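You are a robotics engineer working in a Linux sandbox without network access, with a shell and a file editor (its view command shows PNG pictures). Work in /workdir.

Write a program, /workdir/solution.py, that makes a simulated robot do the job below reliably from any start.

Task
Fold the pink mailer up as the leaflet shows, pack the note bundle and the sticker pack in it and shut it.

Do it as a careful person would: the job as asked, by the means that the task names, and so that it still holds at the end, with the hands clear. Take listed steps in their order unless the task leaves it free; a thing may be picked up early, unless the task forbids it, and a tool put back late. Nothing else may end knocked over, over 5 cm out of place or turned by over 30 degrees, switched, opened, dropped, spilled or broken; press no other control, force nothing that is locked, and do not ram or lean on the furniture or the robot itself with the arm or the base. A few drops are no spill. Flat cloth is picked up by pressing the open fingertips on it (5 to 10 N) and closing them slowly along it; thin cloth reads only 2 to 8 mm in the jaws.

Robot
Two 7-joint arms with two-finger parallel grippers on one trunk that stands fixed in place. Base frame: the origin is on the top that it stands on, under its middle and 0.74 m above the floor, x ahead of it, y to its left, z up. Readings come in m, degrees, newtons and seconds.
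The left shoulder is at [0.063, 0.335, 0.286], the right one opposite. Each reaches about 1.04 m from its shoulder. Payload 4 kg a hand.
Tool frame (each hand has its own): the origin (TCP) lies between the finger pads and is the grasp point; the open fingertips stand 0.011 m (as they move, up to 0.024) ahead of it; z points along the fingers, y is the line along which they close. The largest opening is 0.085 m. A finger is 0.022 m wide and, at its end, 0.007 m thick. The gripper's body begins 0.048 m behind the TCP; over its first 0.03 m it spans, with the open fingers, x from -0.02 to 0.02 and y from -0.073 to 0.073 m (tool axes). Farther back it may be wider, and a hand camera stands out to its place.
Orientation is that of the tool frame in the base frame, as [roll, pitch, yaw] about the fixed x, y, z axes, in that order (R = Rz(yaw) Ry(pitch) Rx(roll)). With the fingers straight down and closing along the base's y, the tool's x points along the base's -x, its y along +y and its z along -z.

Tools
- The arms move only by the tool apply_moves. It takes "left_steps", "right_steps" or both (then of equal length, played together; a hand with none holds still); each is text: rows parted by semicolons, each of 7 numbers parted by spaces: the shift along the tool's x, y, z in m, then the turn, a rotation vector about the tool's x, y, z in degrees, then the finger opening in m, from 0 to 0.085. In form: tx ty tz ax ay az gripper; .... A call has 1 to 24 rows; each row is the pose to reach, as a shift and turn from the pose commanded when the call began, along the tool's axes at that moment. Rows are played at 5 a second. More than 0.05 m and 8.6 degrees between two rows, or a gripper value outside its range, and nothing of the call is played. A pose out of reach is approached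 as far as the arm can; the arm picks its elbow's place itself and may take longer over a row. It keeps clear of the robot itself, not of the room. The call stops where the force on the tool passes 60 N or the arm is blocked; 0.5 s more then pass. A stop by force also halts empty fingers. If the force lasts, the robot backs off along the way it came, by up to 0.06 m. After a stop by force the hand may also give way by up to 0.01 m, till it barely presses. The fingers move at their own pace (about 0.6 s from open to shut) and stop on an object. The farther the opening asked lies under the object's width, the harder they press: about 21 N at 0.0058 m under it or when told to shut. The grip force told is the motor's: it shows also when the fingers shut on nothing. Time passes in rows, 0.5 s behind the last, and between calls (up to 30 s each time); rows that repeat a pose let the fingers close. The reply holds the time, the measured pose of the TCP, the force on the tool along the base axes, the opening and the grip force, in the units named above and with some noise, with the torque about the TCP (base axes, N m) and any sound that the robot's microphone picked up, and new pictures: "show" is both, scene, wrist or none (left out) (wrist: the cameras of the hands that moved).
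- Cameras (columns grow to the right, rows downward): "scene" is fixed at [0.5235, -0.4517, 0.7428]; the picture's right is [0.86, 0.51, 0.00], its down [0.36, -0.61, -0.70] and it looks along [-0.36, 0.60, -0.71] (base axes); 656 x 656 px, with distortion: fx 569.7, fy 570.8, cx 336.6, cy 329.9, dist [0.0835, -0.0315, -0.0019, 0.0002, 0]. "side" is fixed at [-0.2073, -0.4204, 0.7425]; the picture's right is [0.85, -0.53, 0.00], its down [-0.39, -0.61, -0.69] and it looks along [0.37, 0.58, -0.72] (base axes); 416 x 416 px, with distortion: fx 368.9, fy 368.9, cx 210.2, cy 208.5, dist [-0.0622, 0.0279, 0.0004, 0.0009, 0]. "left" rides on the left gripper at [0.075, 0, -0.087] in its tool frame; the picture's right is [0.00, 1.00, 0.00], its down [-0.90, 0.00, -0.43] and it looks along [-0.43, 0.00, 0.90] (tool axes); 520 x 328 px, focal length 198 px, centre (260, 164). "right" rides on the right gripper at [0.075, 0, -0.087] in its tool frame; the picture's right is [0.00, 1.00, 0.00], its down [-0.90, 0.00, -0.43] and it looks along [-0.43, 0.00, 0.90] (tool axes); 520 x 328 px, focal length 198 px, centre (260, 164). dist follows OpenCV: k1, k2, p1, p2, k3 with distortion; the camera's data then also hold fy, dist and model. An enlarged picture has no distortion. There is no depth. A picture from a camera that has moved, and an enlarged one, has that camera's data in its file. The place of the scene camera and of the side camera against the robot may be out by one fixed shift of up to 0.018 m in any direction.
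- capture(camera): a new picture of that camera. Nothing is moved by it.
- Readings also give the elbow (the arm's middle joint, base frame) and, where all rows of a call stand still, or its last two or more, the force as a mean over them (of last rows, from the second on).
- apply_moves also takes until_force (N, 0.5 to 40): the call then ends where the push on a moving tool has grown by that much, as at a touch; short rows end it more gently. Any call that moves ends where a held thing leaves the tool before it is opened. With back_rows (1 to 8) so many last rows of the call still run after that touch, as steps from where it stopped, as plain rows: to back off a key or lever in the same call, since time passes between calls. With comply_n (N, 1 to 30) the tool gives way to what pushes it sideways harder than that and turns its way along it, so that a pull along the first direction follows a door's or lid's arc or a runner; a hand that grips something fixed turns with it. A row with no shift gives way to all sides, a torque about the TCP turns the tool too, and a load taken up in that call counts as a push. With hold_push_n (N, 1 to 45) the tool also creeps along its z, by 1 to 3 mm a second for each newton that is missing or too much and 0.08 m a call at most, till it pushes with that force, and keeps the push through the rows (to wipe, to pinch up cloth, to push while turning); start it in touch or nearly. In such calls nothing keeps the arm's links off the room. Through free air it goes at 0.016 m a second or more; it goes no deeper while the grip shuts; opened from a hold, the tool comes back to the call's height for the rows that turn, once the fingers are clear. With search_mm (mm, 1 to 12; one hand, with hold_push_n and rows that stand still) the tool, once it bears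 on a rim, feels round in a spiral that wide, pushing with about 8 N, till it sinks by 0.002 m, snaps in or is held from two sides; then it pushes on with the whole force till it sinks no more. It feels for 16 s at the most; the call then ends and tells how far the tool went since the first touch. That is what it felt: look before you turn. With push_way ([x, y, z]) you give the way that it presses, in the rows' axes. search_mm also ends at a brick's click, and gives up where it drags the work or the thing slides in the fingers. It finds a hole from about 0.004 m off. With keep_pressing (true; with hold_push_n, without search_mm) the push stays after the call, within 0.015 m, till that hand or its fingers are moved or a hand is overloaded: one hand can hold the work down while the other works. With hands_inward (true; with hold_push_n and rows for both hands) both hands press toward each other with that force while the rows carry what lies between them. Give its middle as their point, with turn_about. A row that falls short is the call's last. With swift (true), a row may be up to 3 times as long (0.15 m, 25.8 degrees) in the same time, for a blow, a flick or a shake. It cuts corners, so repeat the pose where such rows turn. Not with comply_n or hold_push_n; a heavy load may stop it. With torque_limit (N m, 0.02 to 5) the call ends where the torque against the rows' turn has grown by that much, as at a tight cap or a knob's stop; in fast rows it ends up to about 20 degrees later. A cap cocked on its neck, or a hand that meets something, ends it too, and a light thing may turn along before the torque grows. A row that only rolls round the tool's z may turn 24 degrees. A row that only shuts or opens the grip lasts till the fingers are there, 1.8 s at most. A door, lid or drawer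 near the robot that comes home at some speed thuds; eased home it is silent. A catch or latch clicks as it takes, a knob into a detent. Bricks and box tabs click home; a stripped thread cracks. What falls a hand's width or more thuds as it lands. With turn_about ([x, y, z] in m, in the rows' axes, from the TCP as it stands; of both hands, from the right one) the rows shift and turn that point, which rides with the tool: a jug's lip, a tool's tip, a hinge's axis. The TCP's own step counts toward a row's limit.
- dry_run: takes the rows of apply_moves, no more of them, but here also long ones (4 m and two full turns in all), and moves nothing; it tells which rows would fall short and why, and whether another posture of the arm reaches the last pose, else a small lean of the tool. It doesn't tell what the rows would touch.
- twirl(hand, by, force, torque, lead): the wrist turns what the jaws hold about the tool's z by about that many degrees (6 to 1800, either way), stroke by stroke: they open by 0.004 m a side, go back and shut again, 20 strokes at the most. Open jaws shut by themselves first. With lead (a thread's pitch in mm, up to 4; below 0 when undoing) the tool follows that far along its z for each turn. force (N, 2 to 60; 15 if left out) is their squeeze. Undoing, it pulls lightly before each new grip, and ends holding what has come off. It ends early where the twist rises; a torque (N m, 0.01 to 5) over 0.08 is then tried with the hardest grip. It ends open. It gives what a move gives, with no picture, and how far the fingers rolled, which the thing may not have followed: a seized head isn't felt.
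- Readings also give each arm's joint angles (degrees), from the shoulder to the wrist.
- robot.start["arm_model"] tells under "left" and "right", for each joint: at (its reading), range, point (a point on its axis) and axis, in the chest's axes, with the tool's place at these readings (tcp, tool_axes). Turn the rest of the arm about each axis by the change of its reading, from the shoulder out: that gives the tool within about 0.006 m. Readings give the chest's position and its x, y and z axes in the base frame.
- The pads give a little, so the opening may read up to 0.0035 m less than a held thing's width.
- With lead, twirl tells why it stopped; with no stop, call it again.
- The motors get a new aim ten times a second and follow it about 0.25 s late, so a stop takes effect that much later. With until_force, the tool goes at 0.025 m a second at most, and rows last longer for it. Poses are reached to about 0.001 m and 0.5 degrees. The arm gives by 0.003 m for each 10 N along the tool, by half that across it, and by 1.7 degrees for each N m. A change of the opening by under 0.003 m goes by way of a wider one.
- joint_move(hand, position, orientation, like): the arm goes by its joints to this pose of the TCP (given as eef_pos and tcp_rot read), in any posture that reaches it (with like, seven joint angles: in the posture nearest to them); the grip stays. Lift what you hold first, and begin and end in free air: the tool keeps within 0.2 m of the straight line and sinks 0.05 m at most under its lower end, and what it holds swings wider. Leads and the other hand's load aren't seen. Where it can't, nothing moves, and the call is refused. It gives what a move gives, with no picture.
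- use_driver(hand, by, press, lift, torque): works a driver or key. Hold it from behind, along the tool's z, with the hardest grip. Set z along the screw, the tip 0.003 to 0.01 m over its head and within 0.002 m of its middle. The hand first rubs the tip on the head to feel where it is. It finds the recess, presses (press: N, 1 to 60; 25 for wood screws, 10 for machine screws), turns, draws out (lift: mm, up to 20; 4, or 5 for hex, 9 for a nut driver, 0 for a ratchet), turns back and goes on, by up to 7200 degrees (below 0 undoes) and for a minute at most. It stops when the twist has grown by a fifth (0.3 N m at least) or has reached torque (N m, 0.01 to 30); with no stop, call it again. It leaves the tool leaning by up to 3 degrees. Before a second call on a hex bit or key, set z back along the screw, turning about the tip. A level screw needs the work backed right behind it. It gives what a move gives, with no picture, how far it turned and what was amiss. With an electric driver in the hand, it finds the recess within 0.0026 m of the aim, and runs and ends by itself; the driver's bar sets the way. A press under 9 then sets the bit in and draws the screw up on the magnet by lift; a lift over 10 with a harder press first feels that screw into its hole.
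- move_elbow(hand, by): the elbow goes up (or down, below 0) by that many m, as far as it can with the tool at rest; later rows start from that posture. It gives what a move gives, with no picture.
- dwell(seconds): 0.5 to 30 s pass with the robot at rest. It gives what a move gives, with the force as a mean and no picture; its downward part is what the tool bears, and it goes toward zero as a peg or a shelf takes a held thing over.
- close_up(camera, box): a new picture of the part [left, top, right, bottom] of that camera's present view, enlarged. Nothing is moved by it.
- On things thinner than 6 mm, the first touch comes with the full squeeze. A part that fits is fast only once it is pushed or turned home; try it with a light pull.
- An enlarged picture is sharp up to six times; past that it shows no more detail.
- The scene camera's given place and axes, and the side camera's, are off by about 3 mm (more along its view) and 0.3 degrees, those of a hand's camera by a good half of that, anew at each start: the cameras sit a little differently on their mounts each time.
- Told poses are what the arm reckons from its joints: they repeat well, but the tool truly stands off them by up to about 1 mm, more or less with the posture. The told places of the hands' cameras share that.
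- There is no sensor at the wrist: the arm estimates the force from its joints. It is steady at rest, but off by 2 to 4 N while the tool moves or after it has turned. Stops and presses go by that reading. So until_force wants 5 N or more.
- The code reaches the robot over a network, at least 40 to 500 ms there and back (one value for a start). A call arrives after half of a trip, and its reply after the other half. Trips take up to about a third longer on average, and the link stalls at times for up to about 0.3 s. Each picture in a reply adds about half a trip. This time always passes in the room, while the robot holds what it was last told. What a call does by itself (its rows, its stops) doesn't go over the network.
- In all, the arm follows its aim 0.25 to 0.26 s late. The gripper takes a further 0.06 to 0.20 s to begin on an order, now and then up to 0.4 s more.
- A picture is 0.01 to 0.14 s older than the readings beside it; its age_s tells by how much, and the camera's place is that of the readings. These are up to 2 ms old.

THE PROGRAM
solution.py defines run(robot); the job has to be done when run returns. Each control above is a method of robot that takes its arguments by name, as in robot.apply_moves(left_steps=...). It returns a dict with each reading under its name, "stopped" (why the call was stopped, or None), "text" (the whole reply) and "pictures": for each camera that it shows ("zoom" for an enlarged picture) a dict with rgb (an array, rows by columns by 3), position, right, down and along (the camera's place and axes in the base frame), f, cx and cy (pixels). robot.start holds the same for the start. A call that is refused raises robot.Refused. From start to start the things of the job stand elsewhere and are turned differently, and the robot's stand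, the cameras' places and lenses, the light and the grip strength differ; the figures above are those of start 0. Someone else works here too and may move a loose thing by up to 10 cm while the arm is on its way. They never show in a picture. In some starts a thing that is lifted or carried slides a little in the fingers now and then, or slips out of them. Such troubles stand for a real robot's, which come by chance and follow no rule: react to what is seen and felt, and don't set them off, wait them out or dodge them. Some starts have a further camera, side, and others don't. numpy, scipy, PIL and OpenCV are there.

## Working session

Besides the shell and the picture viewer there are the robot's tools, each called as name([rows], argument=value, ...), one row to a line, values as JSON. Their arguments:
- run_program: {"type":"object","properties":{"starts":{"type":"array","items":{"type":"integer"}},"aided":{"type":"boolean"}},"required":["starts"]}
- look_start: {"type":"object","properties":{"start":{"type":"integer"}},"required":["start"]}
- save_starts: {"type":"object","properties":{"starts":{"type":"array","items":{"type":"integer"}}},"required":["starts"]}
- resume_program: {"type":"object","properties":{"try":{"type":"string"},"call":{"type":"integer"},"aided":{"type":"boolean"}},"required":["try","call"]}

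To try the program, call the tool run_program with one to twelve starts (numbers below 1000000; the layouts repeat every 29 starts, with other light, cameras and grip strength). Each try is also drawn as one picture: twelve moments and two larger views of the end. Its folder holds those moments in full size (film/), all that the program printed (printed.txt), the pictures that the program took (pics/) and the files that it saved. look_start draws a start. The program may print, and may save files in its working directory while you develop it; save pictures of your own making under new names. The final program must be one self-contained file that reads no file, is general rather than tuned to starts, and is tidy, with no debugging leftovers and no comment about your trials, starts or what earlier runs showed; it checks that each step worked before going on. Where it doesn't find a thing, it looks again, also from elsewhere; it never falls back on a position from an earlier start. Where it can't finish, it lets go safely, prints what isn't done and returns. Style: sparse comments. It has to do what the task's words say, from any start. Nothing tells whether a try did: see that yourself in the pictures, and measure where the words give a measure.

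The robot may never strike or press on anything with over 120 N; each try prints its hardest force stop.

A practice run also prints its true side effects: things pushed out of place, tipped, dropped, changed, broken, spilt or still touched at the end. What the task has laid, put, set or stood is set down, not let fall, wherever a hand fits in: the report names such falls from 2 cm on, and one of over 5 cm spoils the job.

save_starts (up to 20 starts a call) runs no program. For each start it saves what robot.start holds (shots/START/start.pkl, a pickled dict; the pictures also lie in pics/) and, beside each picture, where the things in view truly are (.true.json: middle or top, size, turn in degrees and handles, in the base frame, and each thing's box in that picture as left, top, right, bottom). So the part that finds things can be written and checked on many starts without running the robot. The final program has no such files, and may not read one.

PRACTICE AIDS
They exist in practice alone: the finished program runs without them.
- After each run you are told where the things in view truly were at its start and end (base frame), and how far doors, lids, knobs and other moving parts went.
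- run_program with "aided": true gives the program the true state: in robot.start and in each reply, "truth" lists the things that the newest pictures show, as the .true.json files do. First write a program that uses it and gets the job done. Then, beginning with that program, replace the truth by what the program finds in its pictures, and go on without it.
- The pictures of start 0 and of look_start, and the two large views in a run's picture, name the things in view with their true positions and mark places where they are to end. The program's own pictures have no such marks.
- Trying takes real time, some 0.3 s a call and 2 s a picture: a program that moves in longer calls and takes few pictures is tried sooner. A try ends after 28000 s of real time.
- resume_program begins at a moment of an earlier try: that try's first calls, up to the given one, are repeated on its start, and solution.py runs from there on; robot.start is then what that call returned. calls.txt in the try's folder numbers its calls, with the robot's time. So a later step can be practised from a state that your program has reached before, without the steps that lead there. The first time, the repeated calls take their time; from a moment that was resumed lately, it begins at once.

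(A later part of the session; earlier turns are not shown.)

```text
truly, parts that move: pink mailer right front ear turns from 90 (shut) to 0 (open) degrees: -0 at the start, -21.5 to 155.3 on the way, 89.5 at the end; pink mailer front wall turns from 90 (shut) to 0 (open) degrees: 0 at the start, 0 to 146.8 on the way, 85.6 at the end; pink mailer right wall top turns from 90 (shut) to 0 (open) degrees: 0 at the start, 0 to 90.3 on the way, 90.3 at the end; pink mailer right inner wall turns from 90 (shut) to 0 (open) degrees: 0 at the start, 0 to 129.7 on the way, 90.1 at the end; pink mailer right outer wall turns from 90 (shut) to 0 (open) degrees: -0 at the start, -0.2 to 90.5 on the way, 89.6 at the end; pink mailer left front ear turns from 90 (shut) to 0 (open) degrees: -0 at the start, -21.5 to 155.6 on the way, 89.5 at the end; pink mailer right back ear turns from 90 (shut) to 0 (open) degrees: 0 at the start, -22.4 to 155 on the way, 89.5 at the end; pink mailer back wall turns from 90 (shut) to 0 (open) degrees: -0 at the start, -0 to 147 on the way, 91.3 at the end
The mailer is folded, packed and shut.

start 203: the program ran to its end; ended at 591 s after 274 calls; force stops 0; side effects: none; picture: runs/084_start203/film.png
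truly, at the start (base frame, m): pink mailer middle [0.162, 0.111, 0.001], turned 115.0 degrees; note bundle middle [0.01, -0.187, 0.009], turned 61.0 degrees; pink mailer inside top [0.159, 0.109, 0.002], turned 115.0 degrees; sticker pack middle [0.242, 0.372, 0.009], turned 120.0 degrees; pink mailer left front ear middle [0.284, 0.049, 0.001], turned to -0.0 degrees (shut 90.0, open 0.0); pink mailer left inner wall middle [0.238, -0.048, 0.001], turned to 0.0 degrees (shut 90.0, open 0.0); pink mailer left wall top middle [0.225, -0.02, 0.001], turned to 0.0 degrees (shut 90.0, open 0.0); pink mailer left outer wall middle [0.211, 0.008, 0.001], turned to -0.0 degrees (shut 90.0, open 0.0); pink mailer front wall middle [0.238, 0.147, 0.001], turned to 0.0 degrees (shut 90.0, open 0.0); pink mailer left back ear middle [0.134, -0.022, 0.001], turned to 0.0 degrees (shut 90.0, open 0.0); pink mailer right front ear middle [0.191, 0.244, 0.001], turned to -0.0 degrees (shut 90.0, open 0.0); pink mailer back wall middle [0.086, 0.075, 0.001], turned to -0.0 degrees (shut 90.0, open 0.0)
truly, at the end (base frame, m): pink mailer middle [0.209, 0.002, 0.001], turned 89.0 degrees; note bundle middle [0.206, 0.037, 0.011], turned -4.0 degrees; pink mailer inside top [0.205, 0.002, 0.002], turned 89.0 degrees; sticker pack middle [0.201, -0.03, 0.011], turned -179.0 degrees; pink mailer right wall top middle [0.21, 0.086, 0.058], turned to 94.9 degrees (shut 90.0, open 0.0); pink mailer left wall top middle [0.208, -0.082, 0.058], turned to 87.3 degrees (shut 90.0, open 0.0); pink mailer right front ear middle [0.243, 0.085, 0.029], turned to 89.5 degrees (shut 90.0, open 0.0); pink mailer left front ear middle [0.241, -0.082, 0.029], turned to 89.5 degrees (shut 90.0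, open 0.0); pink mailer right lid wing middle [0.212, 0.08, 0.036], turned to 87.7 degrees (shut 90.0, open 0.0); pink mailer left lid wing middle [0.21, -0.076, 0.036], turned to 88.6 degrees (shut 90.0, open 0.0); pink mailer right outer wall middle [0.21, 0.088, 0.03], turned to 89.6 degrees (shut 90.0, open 0.0); pink mailer right inner wall middle [0.21, 0.083, 0.03], turned to 85.5 degrees (shut 90.0, open 0.0); pink mailer left outer wall middle [0.208, -0.084, 0.03], turned to 89.5 degrees (shut 90.0, open 0.0); pink mailer left inner wall middle [0.208, -0.079, 0.03], turned to 92.3 degrees (shut 90.0, open 0.0); pink mailer right back ear middle [0.179, 0.086, 0.027], turned to 89.5 degrees (shut 90.0, open 0.0); pink mailer left back ear middle [0.177, -0.081, 0.027], turned to 89.5 degrees (shut 90.0, open 0.0)
truly, parts that move: pink mailer left front ear turns from 90 (shut) to 0 (open) degrees: -0 at the start, -21.4 to 156.7 on the way, 89.5 at the end; pink mailer left inner wall turns from 90 (shut) to 0 (open) degrees: 0 at the start, 0 to 135 on the way, 92.3 at the end; pink mailer left wall top turns from 90 (shut) to 0 (open) degrees: 0 at the start, 0 to 88.5 on the way, 87.3 at the end; pink mailer left outer wall turns from 90 (shut) to 0 (open) degrees: -0 at the start, -0.2 to 90.6 on the way, 89.5 at the end; pink mailer front wall turns from 90 (shut) to 0 (open) degrees: 0 at the start, 0 to 146.7 on the way, 86.7 at the end; pink mailer left back ear turns from 90 (shut) to 0 (open) degrees: 0 at the start, -23.5 to 154.6 on the way, 89.5 at the end; pink mailer right front ear turns from 90 (shut) to 0 (open) degrees: -0 at the start, -21.4 to 154.7 on the way, 89.5 at the end; pink mailer back wall turns from 90 (shut) to 0 (open)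 degrees: -0 at the start, -0 to 147.5 on the way, 91.3 at the end
The mailer is folded, packed and shut.

start 204: the program ran to its end; ended at 577 s after 270 calls; force stops 0; side effects: none; picture: runs/084_start204/film.png
truly, at the start (base frame, m): pink mailer middle [0.19, -0.013, 0.001], turned 107.0 degrees; note bundle middle [0.194, -0.315, 0.009], turned -5.0 degrees; pink mailer inside top [0.186, -0.014, 0.002], turned 107.0 degrees; sticker pack middle [0.049, 0.224, 0.009], turned 14.0 degrees; pink mailer front wall middle [0.27, 0.011, 0.001], turned to 0.0 degrees (shut 90.0, open 0.0); pink mailer left front ear middle [0.3, -0.092, 0.001], turned to -0.0 degrees (shut 90.0, open 0.0); pink mailer right front ear middle [0.238, 0.115, 0.001], turned to -0.0 degrees (shut 90.0, open 0.0); pink mailer left outer wall middle [0.223, -0.122, 0.001], turned to -0.0 degrees (shut 90.0, open 0.0); pink mailer right outer wall middle [0.157, 0.097, 0.001], turned to -0.0 degrees (shut 90.0, open 0.0); pink mailer left inner wall middle [0.24, -0.181, 0.001], turned to 0.0 degrees (shut 90.0, open 0.0); pink mailer left wall top middle [0.231, -0.152, 0.001], turned to 0.0 degrees (shut 90.0, open 0.0); pink mailer right wall top middle [0.148, 0.126, 0.001], turned to 0.0 degrees (shut 90.0, open 0.0); pink mailer right inner wall middle [0.139, 0.155, 0.001], turned to 0.0 degrees (shut 90.0, open 0.0); pink mailer back wall middle [0.109, -0.037, 0.001], turned to -0.0 degrees (shut 90.0, open 0.0); pink mailer left back ear middle [0.141, -0.14, 0.001], turned to 0.0 degrees (shut 90.0, open 0.0); pink mailer right back ear middle [0.079, 0.067, 0.001], turned to 0.0 degrees (shut 90.0, open 0.0)
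truly, at the end (base frame, m): pink mailer middle [0.205, 0.002, 0.001], turned 91.0 degrees; note bundle middle [0.206, 0.036, 0.011], turned 0.0 degrees; sticker pack middle [0.198, -0.03, 0.011], turned -177.0 degrees; pink mailer right wall top middle [0.204, 0.086, 0.058], turned to 90.6 degrees (shut 90.0, open 0.0); pink mailer left wall top middle [0.206, -0.081, 0.058], turned to 89.6 degrees (shut 90.0, open 0.0); pink mailer left front ear middle [0.239, -0.081, 0.029], turned to 89.5 degrees (shut 90.0, open 0.0); pink mailer right lid wing middle [0.206, 0.081, 0.036], turned to 87.7 degrees (shut 90.0, open 0.0); pink mailer left lid wing middle [0.207, -0.076, 0.036], turned to 88.5 degrees (shut 90.0, open 0.0); pink mailer right outer wall middle [0.204, 0.088, 0.03], turned to 89.6 degrees (shut 90.0, open 0.0); pink mailer left outer wall middle [0.206, -0.084, 0.03], turned to 89.5 degrees (shut 90.0, open 0.0); pink mailer right inner wall middle [0.204, 0.084, 0.03], turned to 89.8 degrees (shut 90.0, open 0.0); pink mailer left inner wall middle [0.206, -0.079, 0.03], turned to 90.1 degrees (shut 90.0, open 0.0); pink mailer left back ear middle [0.175, -0.081, 0.027], turned to 89.5 degrees (shut 90.0, open 0.0); pink mailer lid middle [0.205, 0.002, 0.057], turned to 89.5 degrees (shut 90.0, open 0.0); pink mailer tuck flap middle [0.26, 0.003, 0.031], turned to 90.0 degrees (shut 90.0, open 0.0); pink mailer front wall middle [0.263, 0.003, 0.029], turned to 86.8 degrees (shut 90.0, open 0.0)
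truly, parts that move: pink mailer front wall turns from 90 (shut) to 0 (open) degrees: 0 at the start, 0 to 147.2 on the way, 86.8 at the end; pink mailer left front ear turns from 90 (shut) to 0 (open) degrees: -0 at the start, -22.8 to 154 on the way, 89.5 at the end; pink mailer right front ear turns from 90 (shut) to 0 (open) degrees: -0 at the start, -22.8 to 153 on the way, 89.5 at the end; pink mailer left outer wall turns from 90 (shut) to 0 (open) degrees: -0 at the start, -0 to 90.6 on the way, 89.5 at the end; pink mailer right outer wall turns from 90 (shut) to 0 (open) degrees: -0 at the start, -0.2 to 90.5 on the way, 89.6 at the end; pink mailer left inner wall turns from 90 (shut) to 0 (open) degrees: 0 at the start, 0 to 135.3 on the way, 90.1 at the end; pink mailer left wall top turns from 90 (shut) to 0 (open) degrees: 0 at the start, 0 to 90.8 on the way, 89.6 at the end; pink mailer right wall top turns from 90 (shut) to 0 (open) degrees: 0 at the start, 0 to 90.9 on the way, 90.6 at the end
The mailer is folded, packed and shut.

start 205: the program ran to its end; ended at 647 s after 282 calls; force stops 0; side effects: none; picture: runs/084_start205/film.png
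truly, at the start (base frame, m): pink mailer middle [0.175, 0.03, 0.001], turned 71.0 degrees; note bundle middle [0.158, -0.209, 0.01], turned -137.0 degrees; pink mailer inside top [0.172, 0.032, 0.002], turned 71.0 degrees; sticker pack middle [0.197, 0.334, 0.009], turned -152.0 degrees; pink mailer front wall middle [0.255, 0.003, 0.001], turned to 0.0 degrees (shut 90.0, open 0.0); pink mailer left front ear middle [0.219, -0.099, 0.001], turned to -0.0 degrees (shut 90.0, open 0.0); pink mailer right front ear middle [0.289, 0.106, 0.001], turned to -0.0 degrees (shut 90.0, open 0.0); pink mailer left outer wall middle [0.138, -0.078, 0.001], turned to -0.0 degrees (shut 90.0, open 0.0); pink mailer left wall top middle [0.129, -0.107, 0.001], turned to -0.0 degrees (shut 90.0, open 0.0); pink mailer left inner wall middle [0.119, -0.136, 0.001], turned to -0.0 degrees (shut 90.0, open 0.0); pink mailer right outer wall middle [0.212, 0.139, 0.001], turned to -0.0 degrees (shut 90.0, open 0.0); pink mailer right wall top middle [0.222, 0.168, 0.001], turned to 0.0 degrees (shut 90.0, open 0.0)
truly, at the end (base frame, m): pink mailer middle [0.209, 0.0, 0.001], turned 90.0 degrees; note bundle middle [0.209, 0.037, 0.011], turned -180.0 degrees; pink mailer inside top [0.205, 0.0, 0.002], turned 90.0 degrees; sticker pack middle [0.202, -0.033, 0.011], turned -179.0 degrees; pink mailer left wall top middle [0.209, -0.084, 0.058], turned to 90.6 degrees (shut 90.0, open 0.0); pink mailer right wall top middle [0.209, 0.084, 0.058], turned to 94.8 degrees (shut 90.0, open 0.0); pink mailer left front ear middle [0.242, -0.084, 0.03], turned to 89.5 degrees (shut 90.0, open 0.0); pink mailer right front ear middle [0.242, 0.083, 0.03], turned to 89.5 degrees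 (shut 90.0, open 0.0); pink mailer left lid wing middle [0.21, -0.078, 0.036], turned to 88.6 degrees (shut 90.0, open 0.0); pink mailer right lid wing middle [0.21, 0.078, 0.036], turned to 87.7 degrees (shut 90.0, open 0.0); pink mailer left outer wall middle [0.209, -0.086, 0.03], turned to 89.5 degrees (shut 90.0, open 0.0); pink mailer right outer wall middle [0.209, 0.086, 0.03], turned to 89.6 degrees (shut 90.0, open 0.0); pink mailer left inner wall middle [0.209, -0.081, 0.03], turned to 88.9 degrees (shut 90.0, open 0.0); pink mailer right inner wall middle [0.209, 0.081, 0.03], turned to 85.7 degrees (shut 90.0, open 0.0); pink mailer left back ear middle [0.178, -0.084, 0.028], turned to 89.5 degrees (shut 90.0, open 0.0); pink mailer right back ear middle [0.177, 0.083, 0.028], turned to 89.5 degrees (shut 90.0, open 0.0)
truly, parts that move: pink mailer front wall turns from 90 (shut) to 0 (open) degrees: 0 at the start, 0 to 145.9 on the way, 86 at the end; pink mailer left front ear turns from 90 (shut) to 0 (open) degrees: -0 at the start, -18.9 to 157.5 on the way, 89.5 at the end; pink mailer right front ear turns from 90 (shut) to 0 (open) degrees: -0 at the start, -18.9 to 154.8 on the way, 89.5 at the end; pink mailer left outer wall turns from 90 (shut) to 0 (open) degrees: -0 at the start, -0.2 to 90.6 on the way, 89.5 at the end; pink mailer left wall top turns from 90 (shut) to 0 (open) degrees: -0 at the start, -0 to 92 on the way, 90.6 at the end; pink mailer left inner wall turns from 90 (shut) to 0 (open) degrees: -0 at the start, -0 to 134.1 on the way, 88.9 at the end; pink mailer right outer wall turns from 90 (shut) to 0 (open) degrees: -0 at the start, -0.2 to 90.5 on the way, 89.6 at the end; pink mailer right wall top turns from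 90 (shut) to 0 (open) degrees: 0 at the start, 0 to 95.1 on the way, 94.8 at the end
The mailer is folded, packed and shut.

start 206: the program ran to its end; ended at 622 s after 322 calls; force stops 1, the hardest at 60 N; side effects: none; picture: runs/084_start206/film.png
truly, at the start (base frame, m): pink mailer middle [0.133, -0.026, 0.001], turned -81.0 degrees; note bundle middle [0.23, 0.253, 0.009], turned -2.0 degrees; pink mailer inside top [0.137, -0.025, 0.002], turned -81.0 degrees; sticker pack middle [0.27, -0.215, 0.009], turned 0.0 degrees; leaflet middle [0.52, -0.096, 0.133], turned -91.0 degrees; pink mailer right lid wing middle [0.316, -0.098, 0.001], turned to 0.0 degrees (shut 90.0, open 0.0); pink mailer tuck flap middle [0.378, 0.011, 0.001], turned to -0.0 degrees (shut 90.0, open 0.0); pink mailer left lid wing middle [0.286, 0.097, 0.001], turned to 0.0 degrees (shut 90.0, open 0.0); pink mailer right back ear middle [0.231, -0.12, 0.001], turned to 0.0 degrees (shut 90.0, open 0.0); pink mailer lid middle [0.299, -0.001, 0.001], turned to -0.0 degrees (shut 90.0, open 0.0); pink mailer right inner wall middle [0.159, -0.199, 0.001], turned to 0.0 degrees (shut 90.0, open 0.0); pink mailer right wall top middle [0.155, -0.169, 0.001], turned to 0.0 degrees (shut 90.0, open 0.0); pink mailer left back ear middle [0.199, 0.093, 0.001], turned to 0.0 degrees (shut 90.0, open 0.0); pink mailer right outer wall middle [0.15, -0.139, 0.001], turned to -0.0 degrees (shut 90.0, open 0.0); pink mailer back wall middle [0.217, -0.013, 0.001], turned to -0.0 degrees (shut 90.0, open 0.0)
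truly, at the end (base frame, m): pink mailer middle [0.205, -0.003, 0.001], turned 89.0 degrees; note bundle middle [0.202, 0.032, 0.011], turned -2.0 degrees; pink mailer inside top [0.201, -0.003, 0.002], turned 89.0 degrees; sticker pack middle [0.196, -0.037, 0.011], turned 0.0 degrees; pink mailer left wall top middle [0.204, -0.087, 0.058], turned to 92.8 degrees (shut 90.0, open 0.0); pink mailer right wall top middle [0.206, 0.081, 0.058], turned to 93.5 degrees (shut 90.0, open 0.0); pink mailer left front ear middle [0.237, -0.087, 0.029], turned to 89.5 degrees (shut 90.0, open 0.0); pink mailer right front ear middle [0.239, 0.081, 0.029], turned to 89.5 degrees (shut 90.0, open 0.0); pink mailer left lid wing middle [0.206, -0.081, 0.036], turned to 88.5 degrees (shut 90.0, open 0.0); pink mailer right lid wing middle [0.207, 0.076, 0.036], turned to 87.7 degrees (shut 90.0, open 0.0); pink mailer left outer wall middle [0.204, -0.089, 0.03], turned to 89.5 degrees (shut 90.0, open 0.0); pink mailer left inner wall middle [0.204, -0.084, 0.03], turned to 86.8 degrees (shut 90.0, open 0.0); pink mailer right outer wall middle [0.206, 0.083, 0.03], turned to 89.6 degrees (shut 90.0, open 0.0); pink mailer right inner wall middle [0.206, 0.079, 0.03], turned to 87.0 degrees (shut 90.0, open 0.0); pink mailer left back ear middle [0.173, -0.086, 0.028], turned to 89.5 degrees (shut 90.0, open 0.0); pink mailer right back ear middle [0.175, 0.081, 0.028], turned to 89.5 degrees (shut 90.0, open 0.0)
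truly, parts that move: pink mailer right lid wing turns from 90 (shut) to 0 (open) degrees: 0 at the start, -3.6 to 90.9 on the way, 87.7 at the end; pink mailer tuck flap turns from 90 (shut) to 0 (open) degrees: -0 at the start, -0 to 108.6 on the way, 89.4 at the end; pink mailer left lid wing turns from 90 (shut) to 0 (open) degrees: 0 at the start, -1.6 to 93.3 on the way, 88.5 at the end; pink mailer right back ear turns from 90 (shut) to 0 (open) degrees: 0 at the start, -23.8 to 157.5 on the way, 89.5 at the end; pink mailer lid turns from 90 (shut) to 0 (open) degrees: -0 at the start, -59.4 to 90.1 on the way, 90 at the end; pink mailer right inner wall turns from 90 (shut) to 0 (open) degrees: 0 at the start, 0 to 129.9 on the way, 87 at the end; pink mailer right wall top turns from 90 (shut) to 0 (open) degrees: 0 at the start, 0 to 93.6 on the way, 93.5 at the end; pink mailer left back ear turns from 90 (shut) to 0 (open) degrees: 0 at the start, -23.8 to 153.9 on the way, 89.5 at the end
While trying to raise the back wall: a move was stopped: stopped in row 8 (right hand): the force on the tool passed its limit at 60 N (the readings are from after the stop); the commanded pose is now the measured one.
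The mailer is folded, packed and shut.

start 207: the program ran to its end; ended at 570 s after 285 calls; force stops 0; side effects: none; picture: runs/084_start207/film.png
truly, at the start (base frame, m): pink mailer middle [0.247, 0.014, 0.001], turned 117.0 degrees; note bundle middle [0.316, -0.253, 0.009], turned 122.0 degrees; pink mailer inside top [0.244, 0.012, 0.002], turned 117.0 degrees; sticker pack middle [0.282, 0.353, 0.009], turned 136.0 degrees; pink mailer left inner wall middle [0.326, -0.144, 0.001], turned to 0.0 degrees (shut 90.0, open 0.0); pink mailer left front ear middle [0.37, -0.046, 0.001], turned to -0.0 degrees (shut 90.0, open 0.0); pink mailer left wall top middle [0.312, -0.116, 0.001], turned to 0.0 degrees (shut 90.0, open 0.0); pink mailer left outer wall middle [0.298, -0.089, 0.001], turned to -0.0 degrees (shut 90.0, open 0.0); pink mailer right front ear middle [0.273, 0.147, 0.001], turned to -0.0 degrees (shut 90.0, open 0.0); pink mailer front wall middle [0.323, 0.051, 0.001], turned to 0.0 degrees (shut 90.0, open 0.0); pink mailer left back ear middle [0.221, -0.12, 0.001], turned to 0.0 degrees (shut 90.0, open 0.0); pink mailer right outer wall middle [0.196, 0.116, 0.001], turned to -0.0 degrees (shut 90.0, open 0.0); pink mailer right wall top middle [0.182, 0.144, 0.001], turned to 0.0 degrees (shut 90.0, open 0.0); pink mailer right inner wall middle [0.169, 0.171, 0.001], turned to 0.0 degrees (shut 90.0, open 0.0); pink mailer back wall middle [0.172, -0.024, 0.001], turned to -0.0 degrees (shut 90.0, open 0.0); pink mailer left lid wing middle [0.14, -0.151, 0.001], turned to 0.0 degrees (shut 90.0, open 0.0)
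truly, at the end (base frame, m): pink mailer middle [0.208, -0.002, 0.001], turned 90.0 degrees; note bundle middle [0.207, 0.037, 0.011], turned -176.0 degrees; pink mailer inside top [0.204, -0.002, 0.002], turned 90.0 degrees; sticker pack middle [0.205, -0.034, 0.011], turned -175.0 degrees; pink mailer left wall top middle [0.208, -0.086, 0.058], turned to 93.1 degrees (shut 90.0, open 0.0); pink mailer right wall top middle [0.207, 0.082, 0.058], turned to 91.8 degrees (shut 90.0, open 0.0); pink mailer left front ear middle [0.241, -0.085, 0.03], turned to 89.5 degrees (shut 90.0, open 0.0); pink mailer right front ear middle [0.241, 0.082, 0.03], turned to 89.5 degrees (shut 90.0, open 0.0); pink mailer left lid wing middle [0.209, -0.08, 0.036], turned to 88.4 degrees (shut 90.0, open 0.0); pink mailer right lid wing middle [0.209, 0.077, 0.036], turned to 87.7 degrees (shut 90.0, open 0.0); pink mailer left outer wall middle [0.208, -0.088, 0.03], turned to 89.5 degrees (shut 90.0, open 0.0); pink mailer right outer wall middle [0.207, 0.084, 0.03], turned to 89.6 degrees (shut 90.0, open 0.0); pink mailer left inner wall middle [0.208, -0.083, 0.03], turned to 86.6 degrees (shut 90.0, open 0.0); pink mailer right inner wall middle [0.207, 0.08, 0.03], turned to 88.7 degrees (shut 90.0, open 0.0); pink mailer left back ear middle [0.177, -0.086, 0.027], turned to 89.5 degrees (shut 90.0, open 0.0); pink mailer right back ear middle [0.176, 0.082, 0.027], turned to 89.5 degrees (shut 90.0, open 0.0)
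truly, parts that move: pink mailer left inner wall turns from 90 (shut) to 0 (open) degrees: 0 at the start, 0 to 134.9 on the way, 86.6 at the end; pink mailer left front ear turns from 90 (shut) to 0 (open) degrees: -0 at the start, -22.4 to 156.4 on the way, 89.5 at the end; pink mailer left wall top turns from 90 (shut) to 0 (open) degrees: 0 at the start, 0 to 93.5 on the way, 93.1 at the end; pink mailer left outer wall turns from 90 (shut) to 0 (open) degrees: -0 at the start, -0 to 90.5 on the way, 89.5 at the end; pink mailer right front ear turns from 90 (shut) to 0 (open) degrees: -0 at the start, -22.4 to 154.7 on the way, 89.5 at the end; pink mailer front wall turns from 90 (shut) to 0 (open) degrees: 0 at the start, 0 to 147.1 on the way, 85.5 at the end; pink mailer left back ear turns from 90 (shut) to 0 (open) degrees: 0 at the start, -25.7 to 153.3 on the way, 89.5 at the end; pink mailer right outer wall turns from 90 (shut) to 0 (open) degrees: -0 at the start, -0.2 to 90.5 on the way, 89.6 at the end
The mailer is folded, packed and shut.

start 208: the program ran to its end; ended at 780 s after 358 calls; force stops 0; side effects: none; picture: runs/084_start208/film.png
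truly, at the start (base frame, m): pink mailer middle [0.177, 0.057, 0.001], turned 119.0 degrees; note bundle middle [0.065, -0.195, 0.009], turned -158.0 degrees; pink mailer inside top [0.174, 0.055, 0.002], turned 119.0 degrees; sticker pack middle [0.259, 0.275, 0.009], turned -1.0 degrees; pink mailer left front ear middle [0.302, 0.003, 0.001], turned to -0.0 degrees (shut 90.0, open 0.0); pink mailer left inner wall middle [0.263, -0.096, 0.001], turned to 0.0 degrees (shut 90.0, open 0.0); pink mailer left wall top middle [0.248, -0.07, 0.001], turned to 0.0 degrees (shut 90.0, open 0.0); pink mailer left outer wall middle [0.233, -0.043, 0.001], turned to -0.0 degrees (shut 90.0, open 0.0); pink mailer front wall middle [0.251, 0.098, 0.001], turned to 0.0 degrees (shut 90.0, open 0.0); pink mailer left back ear middle [0.158, -0.077, 0.001], turned to 0.0 degrees (shut 90.0, open 0.0); pink mailer right front ear middle [0.197, 0.192, 0.001], turned to -0.0 degrees (shut 90.0, open 0.0); pink mailer back wall middle [0.103, 0.016, 0.001], turned to -0.0 degrees (shut 90.0, open 0.0); pink mailer left lid wing middle [0.077, -0.112, 0.001], turned to 0.0 degrees (shut 90.0, open 0.0); pink mailer right outer wall middle [0.122, 0.157, 0.001], turned to -0.0 degrees (shut 90.0, open 0.0)
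truly, at the end (base frame, m): pink mailer middle [0.226, -0.002, 0.001], turned 90.0 degrees; note bundle middle [0.217, 0.015, 0.011], turned -178.0 degrees; pink mailer inside top [0.222, -0.002, 0.002], turned 90.0 degrees; sticker pack middle [0.173, 0.422, 0.009], turned -60.0 degrees; pink mailer left wall top middle [0.226, -0.086, 0.058], turned to 89.2 degrees (shut 90.0, open 0.0); pink mailer right wall top middle [0.226, 0.082, 0.058], turned to 93.9 degrees (shut 90.0, open 0.0); pink mailer right lid wing middle [0.143, 0.097, 0.107], turned to 0.3 degrees (shut 90.0, open 0.0); pink mailer left lid wing middle [0.142, -0.1, 0.107], turned to 0.1 degrees (shut 90.0, open 0.0); pink mailer left front ear middle [0.257, -0.085, 0.028], turned to 89.5 degrees (shut 90.0, open 0.0); pink mailer right front ear middle [0.258, 0.082, 0.028], turned to 89.5 degrees (shut 90.0, open 0.0); pink mailer left outer wall middle [0.226, -0.088, 0.03], turned to 89.5 degrees (shut 90.0, open 0.0); pink mailer right outer wall middle [0.226, 0.084, 0.03], turned to 89.5 degrees (shut 90.0, open 0.0); pink mailer left inner wall middle [0.226, -0.083, 0.03], turned to 90.1 degrees (shut 90.0, open 0.0); pink mailer right inner wall middle [0.226, 0.079, 0.03], turned to 85.3 degrees (shut 90.0, open 0.0); pink mailer right back ear middle [0.195, 0.082, 0.027], turned to 89.5 degrees (shut 90.0, open 0.0); pink mailer left back ear middle [0.195, -0.085, 0.027], turned to 89.5 degrees (shut 90.0, open 0.0)
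truly, parts that move: pink mailer left front ear turns from 90 (shut) to 0 (open) degrees: -0 at the start, -24.4 to 155.9 on the way, 89.5 at the end; pink mailer left inner wall turns from 90 (shut) to 0 (open) degrees: 0 at the start, 0 to 134.6 on the way, 90.1 at the end; pink mailer left wall top turns from 90 (shut) to 0 (open) degrees: 0 at the start, 0 to 90.3 on the way, 89.2 at the end; pink mailer left outer wall turns from 90 (shut) to 0 (open) degrees: -0 at the start, -0.2 to 90.6 on the way, 89.5 at the end; pink mailer front wall turns from 90 (shut) to 0 (open) degrees: 0 at the start, 0 to 147.8 on the way, 89.9 at the end; pink mailer left back ear turns from 90 (shut) to 0 (open) degrees: 0 at the start, -25.2 to 155.6 on the way, 89.5 at the end; pink mailer right front ear turns from 90 (shut) to 0 (open) degrees: -0 at the start, -24.4 to 152.7 on the way, 89.5 at the end; pink mailer back wall turns from 90 (shut) to 0 (open) degrees: -0 at the start, -0 to 148 on the way, 91.3 at the end
While trying to move the sticker pack out of the way: a move was stopped: stopped in row 8 (right hand): the held thing left the tool; the commanded pose is now the measured one.
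While trying to pack the note bundle: a move was stopped: stopped in row 10 (left hand): the held thing left the tool; the commanded pose is now the measured one.
While trying to pack the sticker pack: it met something on the way down.
While trying to pack the sticker pack: it met something on the way down.
While trying to pack the sticker pack: it met something on the way down.
While trying to pack the sticker pack: it met something on the way down.
While trying to pack the sticker pack: it met something on the way down.
While trying to pack the sticker pack: it met something on the way down.
Stopped: could not pack the sticker pack. Not done: pack the sticker pack; lower the lid with its wings inside; tuck in the flap.

start 209: the program ran to its end; ended at 674 s after 281 calls; force stops 0; side effects: none; picture: runs/084_start209/film.png
truly, at the start (base frame, m): pink mailer middle [0.279, 0.023, 0.001], turned 69.0 degrees; note bundle middle [0.199, -0.245, 0.009], turned 1.0 degrees; pink mailer inside top [0.275, 0.024, 0.002], turned 69.0 degrees; sticker pack middle [0.155, 0.344, 0.009], turned 3.0 degrees; pink mailer left front ear middle [0.318, -0.108, 0.001], turned to -0.0 degrees (shut 90.0, open 0.0); pink mailer front wall middle [0.358, -0.007, 0.001], turned to 0.0 degrees (shut 90.0, open 0.0); pink mailer left outer wall middle [0.238, -0.084, 0.001], turned to -0.0 degrees (shut 90.0, open 0.0); pink mailer left wall top middle [0.227, -0.113, 0.001], turned to 0.0 degrees (shut 90.0, open 0.0); pink mailer left inner wall middle [0.216, -0.141, 0.001], turned to 0.0 degrees (shut 90.0, open 0.0); pink mailer right inner wall middle [0.342, 0.187, 0.001], turned to 0.0 degrees (shut 90.0, open 0.0); pink mailer right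 wall top middle [0.332, 0.158, 0.001], turned to 0.0 degrees (shut 90.0, open 0.0); pink mailer right front ear middle [0.395, 0.094, 0.001], turned to -0.0 degrees (shut 90.0, open 0.0); pink mailer right outer wall middle [0.32, 0.13, 0.001], turned to -0.0 degrees (shut 90.0, open 0.0); pink mailer left back ear middle [0.163, -0.048, 0.001], turned to 0.0 degrees (shut 90.0, open 0.0); pink mailer right back ear middle [0.241, 0.153, 0.001], turned to 0.0 degrees (shut 90.0, open 0.0); pink mailer back wall middle [0.2, 0.053, 0.001], turned to -0.0 degrees (shut 90.0, open 0.0)
truly, at the end (base frame, m): pink mailer middle [0.207, -0.001, 0.001], turned 91.0 degrees; note bundle middle [0.204, 0.034, 0.011], turned 1.0 degrees; pink mailer inside top [0.203, -0.001, 0.002], turned 91.0 degrees; sticker pack middle [0.198, -0.034, 0.011], turned 3.0 degrees; pink mailer left wall top middle [0.208, -0.085, 0.058], turned to 88.0 degrees (shut 90.0, open 0.0); pink mailer right wall top middle [0.205, 0.083, 0.058], turned to 95.5 degrees (shut 90.0, open 0.0); pink mailer left front ear middle [0.24, -0.084, 0.029], turned to 89.5 degrees (shut 90.0, open 0.0); pink mailer right front ear middle [0.237, 0.083, 0.029], turned to 89.5 degrees (shut 90.0, open 0.0); pink mailer left lid wing middle [0.209, -0.079, 0.036], turned to 88.6 degrees (shut 90.0, open 0.0); pink mailer right lid wing middle [0.207, 0.077, 0.036], turned to 88.3 degrees (shut 90.0, open 0.0); pink mailer left outer wall middle [0.208, -0.087, 0.03], turned to 89.5 degrees (shut 90.0, open 0.0); pink mailer left inner wall middle [0.208, -0.082, 0.03], turned to 91.6 degrees (shut 90.0, open 0.0); pink mailer right outer wall middle [0.205, 0.085, 0.03], turned to 89.6 degrees (shut 90.0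, open 0.0); pink mailer right inner wall middle [0.205, 0.08, 0.03], turned to 84.4 degrees (shut 90.0, open 0.0); pink mailer left back ear middle [0.177, -0.085, 0.027], turned to 89.5 degrees (shut 90.0, open 0.0); pink mailer right back ear middle [0.174, 0.082, 0.027], turned to 89.5 degrees (shut 90.0, open 0.0)
truly, parts that move: pink mailer left front ear turns from 90 (shut) to 0 (open) degrees: -0 at the start, -26.5 to 154.7 on the way, 89.5 at the end; pink mailer front wall turns from 90 (shut) to 0 (open) degrees: 0 at the start, 0 to 148.5 on the way, 88.1 at the end; pink mailer left outer wall turns from 90 (shut) to 0 (open) degrees: -0 at the start, -0 to 90.6 on the way, 89.5 at the end; pink mailer left wall top turns from 90 (shut) to 0 (open) degrees: 0 at the start, 0 to 89.4 on the way, 88 at the end; pink mailer left inner wall turns from 90 (shut) to 0 (open) degrees: 0 at the start, 0 to 134.2 on the way, 91.6 at the end; pink mailer right inner wall turns from 90 (shut) to 0 (open) degrees: 0 at the start, 0 to 129.8 on the way, 84.4 at the end; pink mailer right wall top turns from 90 (shut) to 0 (open) degrees: 0 at the start, 0 to 96.3 on the way, 95.5 at the end; pink mailer right front ear turns from 90 (shut) to 0 (open) degrees: -0 at the start, -26.5 to 154.2 on the way, 89.5 at the end
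The mailer is folded, packed and shut.
```

```bash
cd /workdir && md5sum solution.py && wc -l src/* solution.py
```

```text
7bc9c4a92f45c845d539a9fdb2747562  solution.py
   131 src/10_math.py
    86 src/20_body.py
   106 src/30_card.py
   212 src/40_arms.py
   404 src/50_sight.py
   212 src/60_paths.py
   112 src/65_choose.py
   458 src/70_job.py
   101 src/dev.py
  1693 solution.py
  3515 total
```

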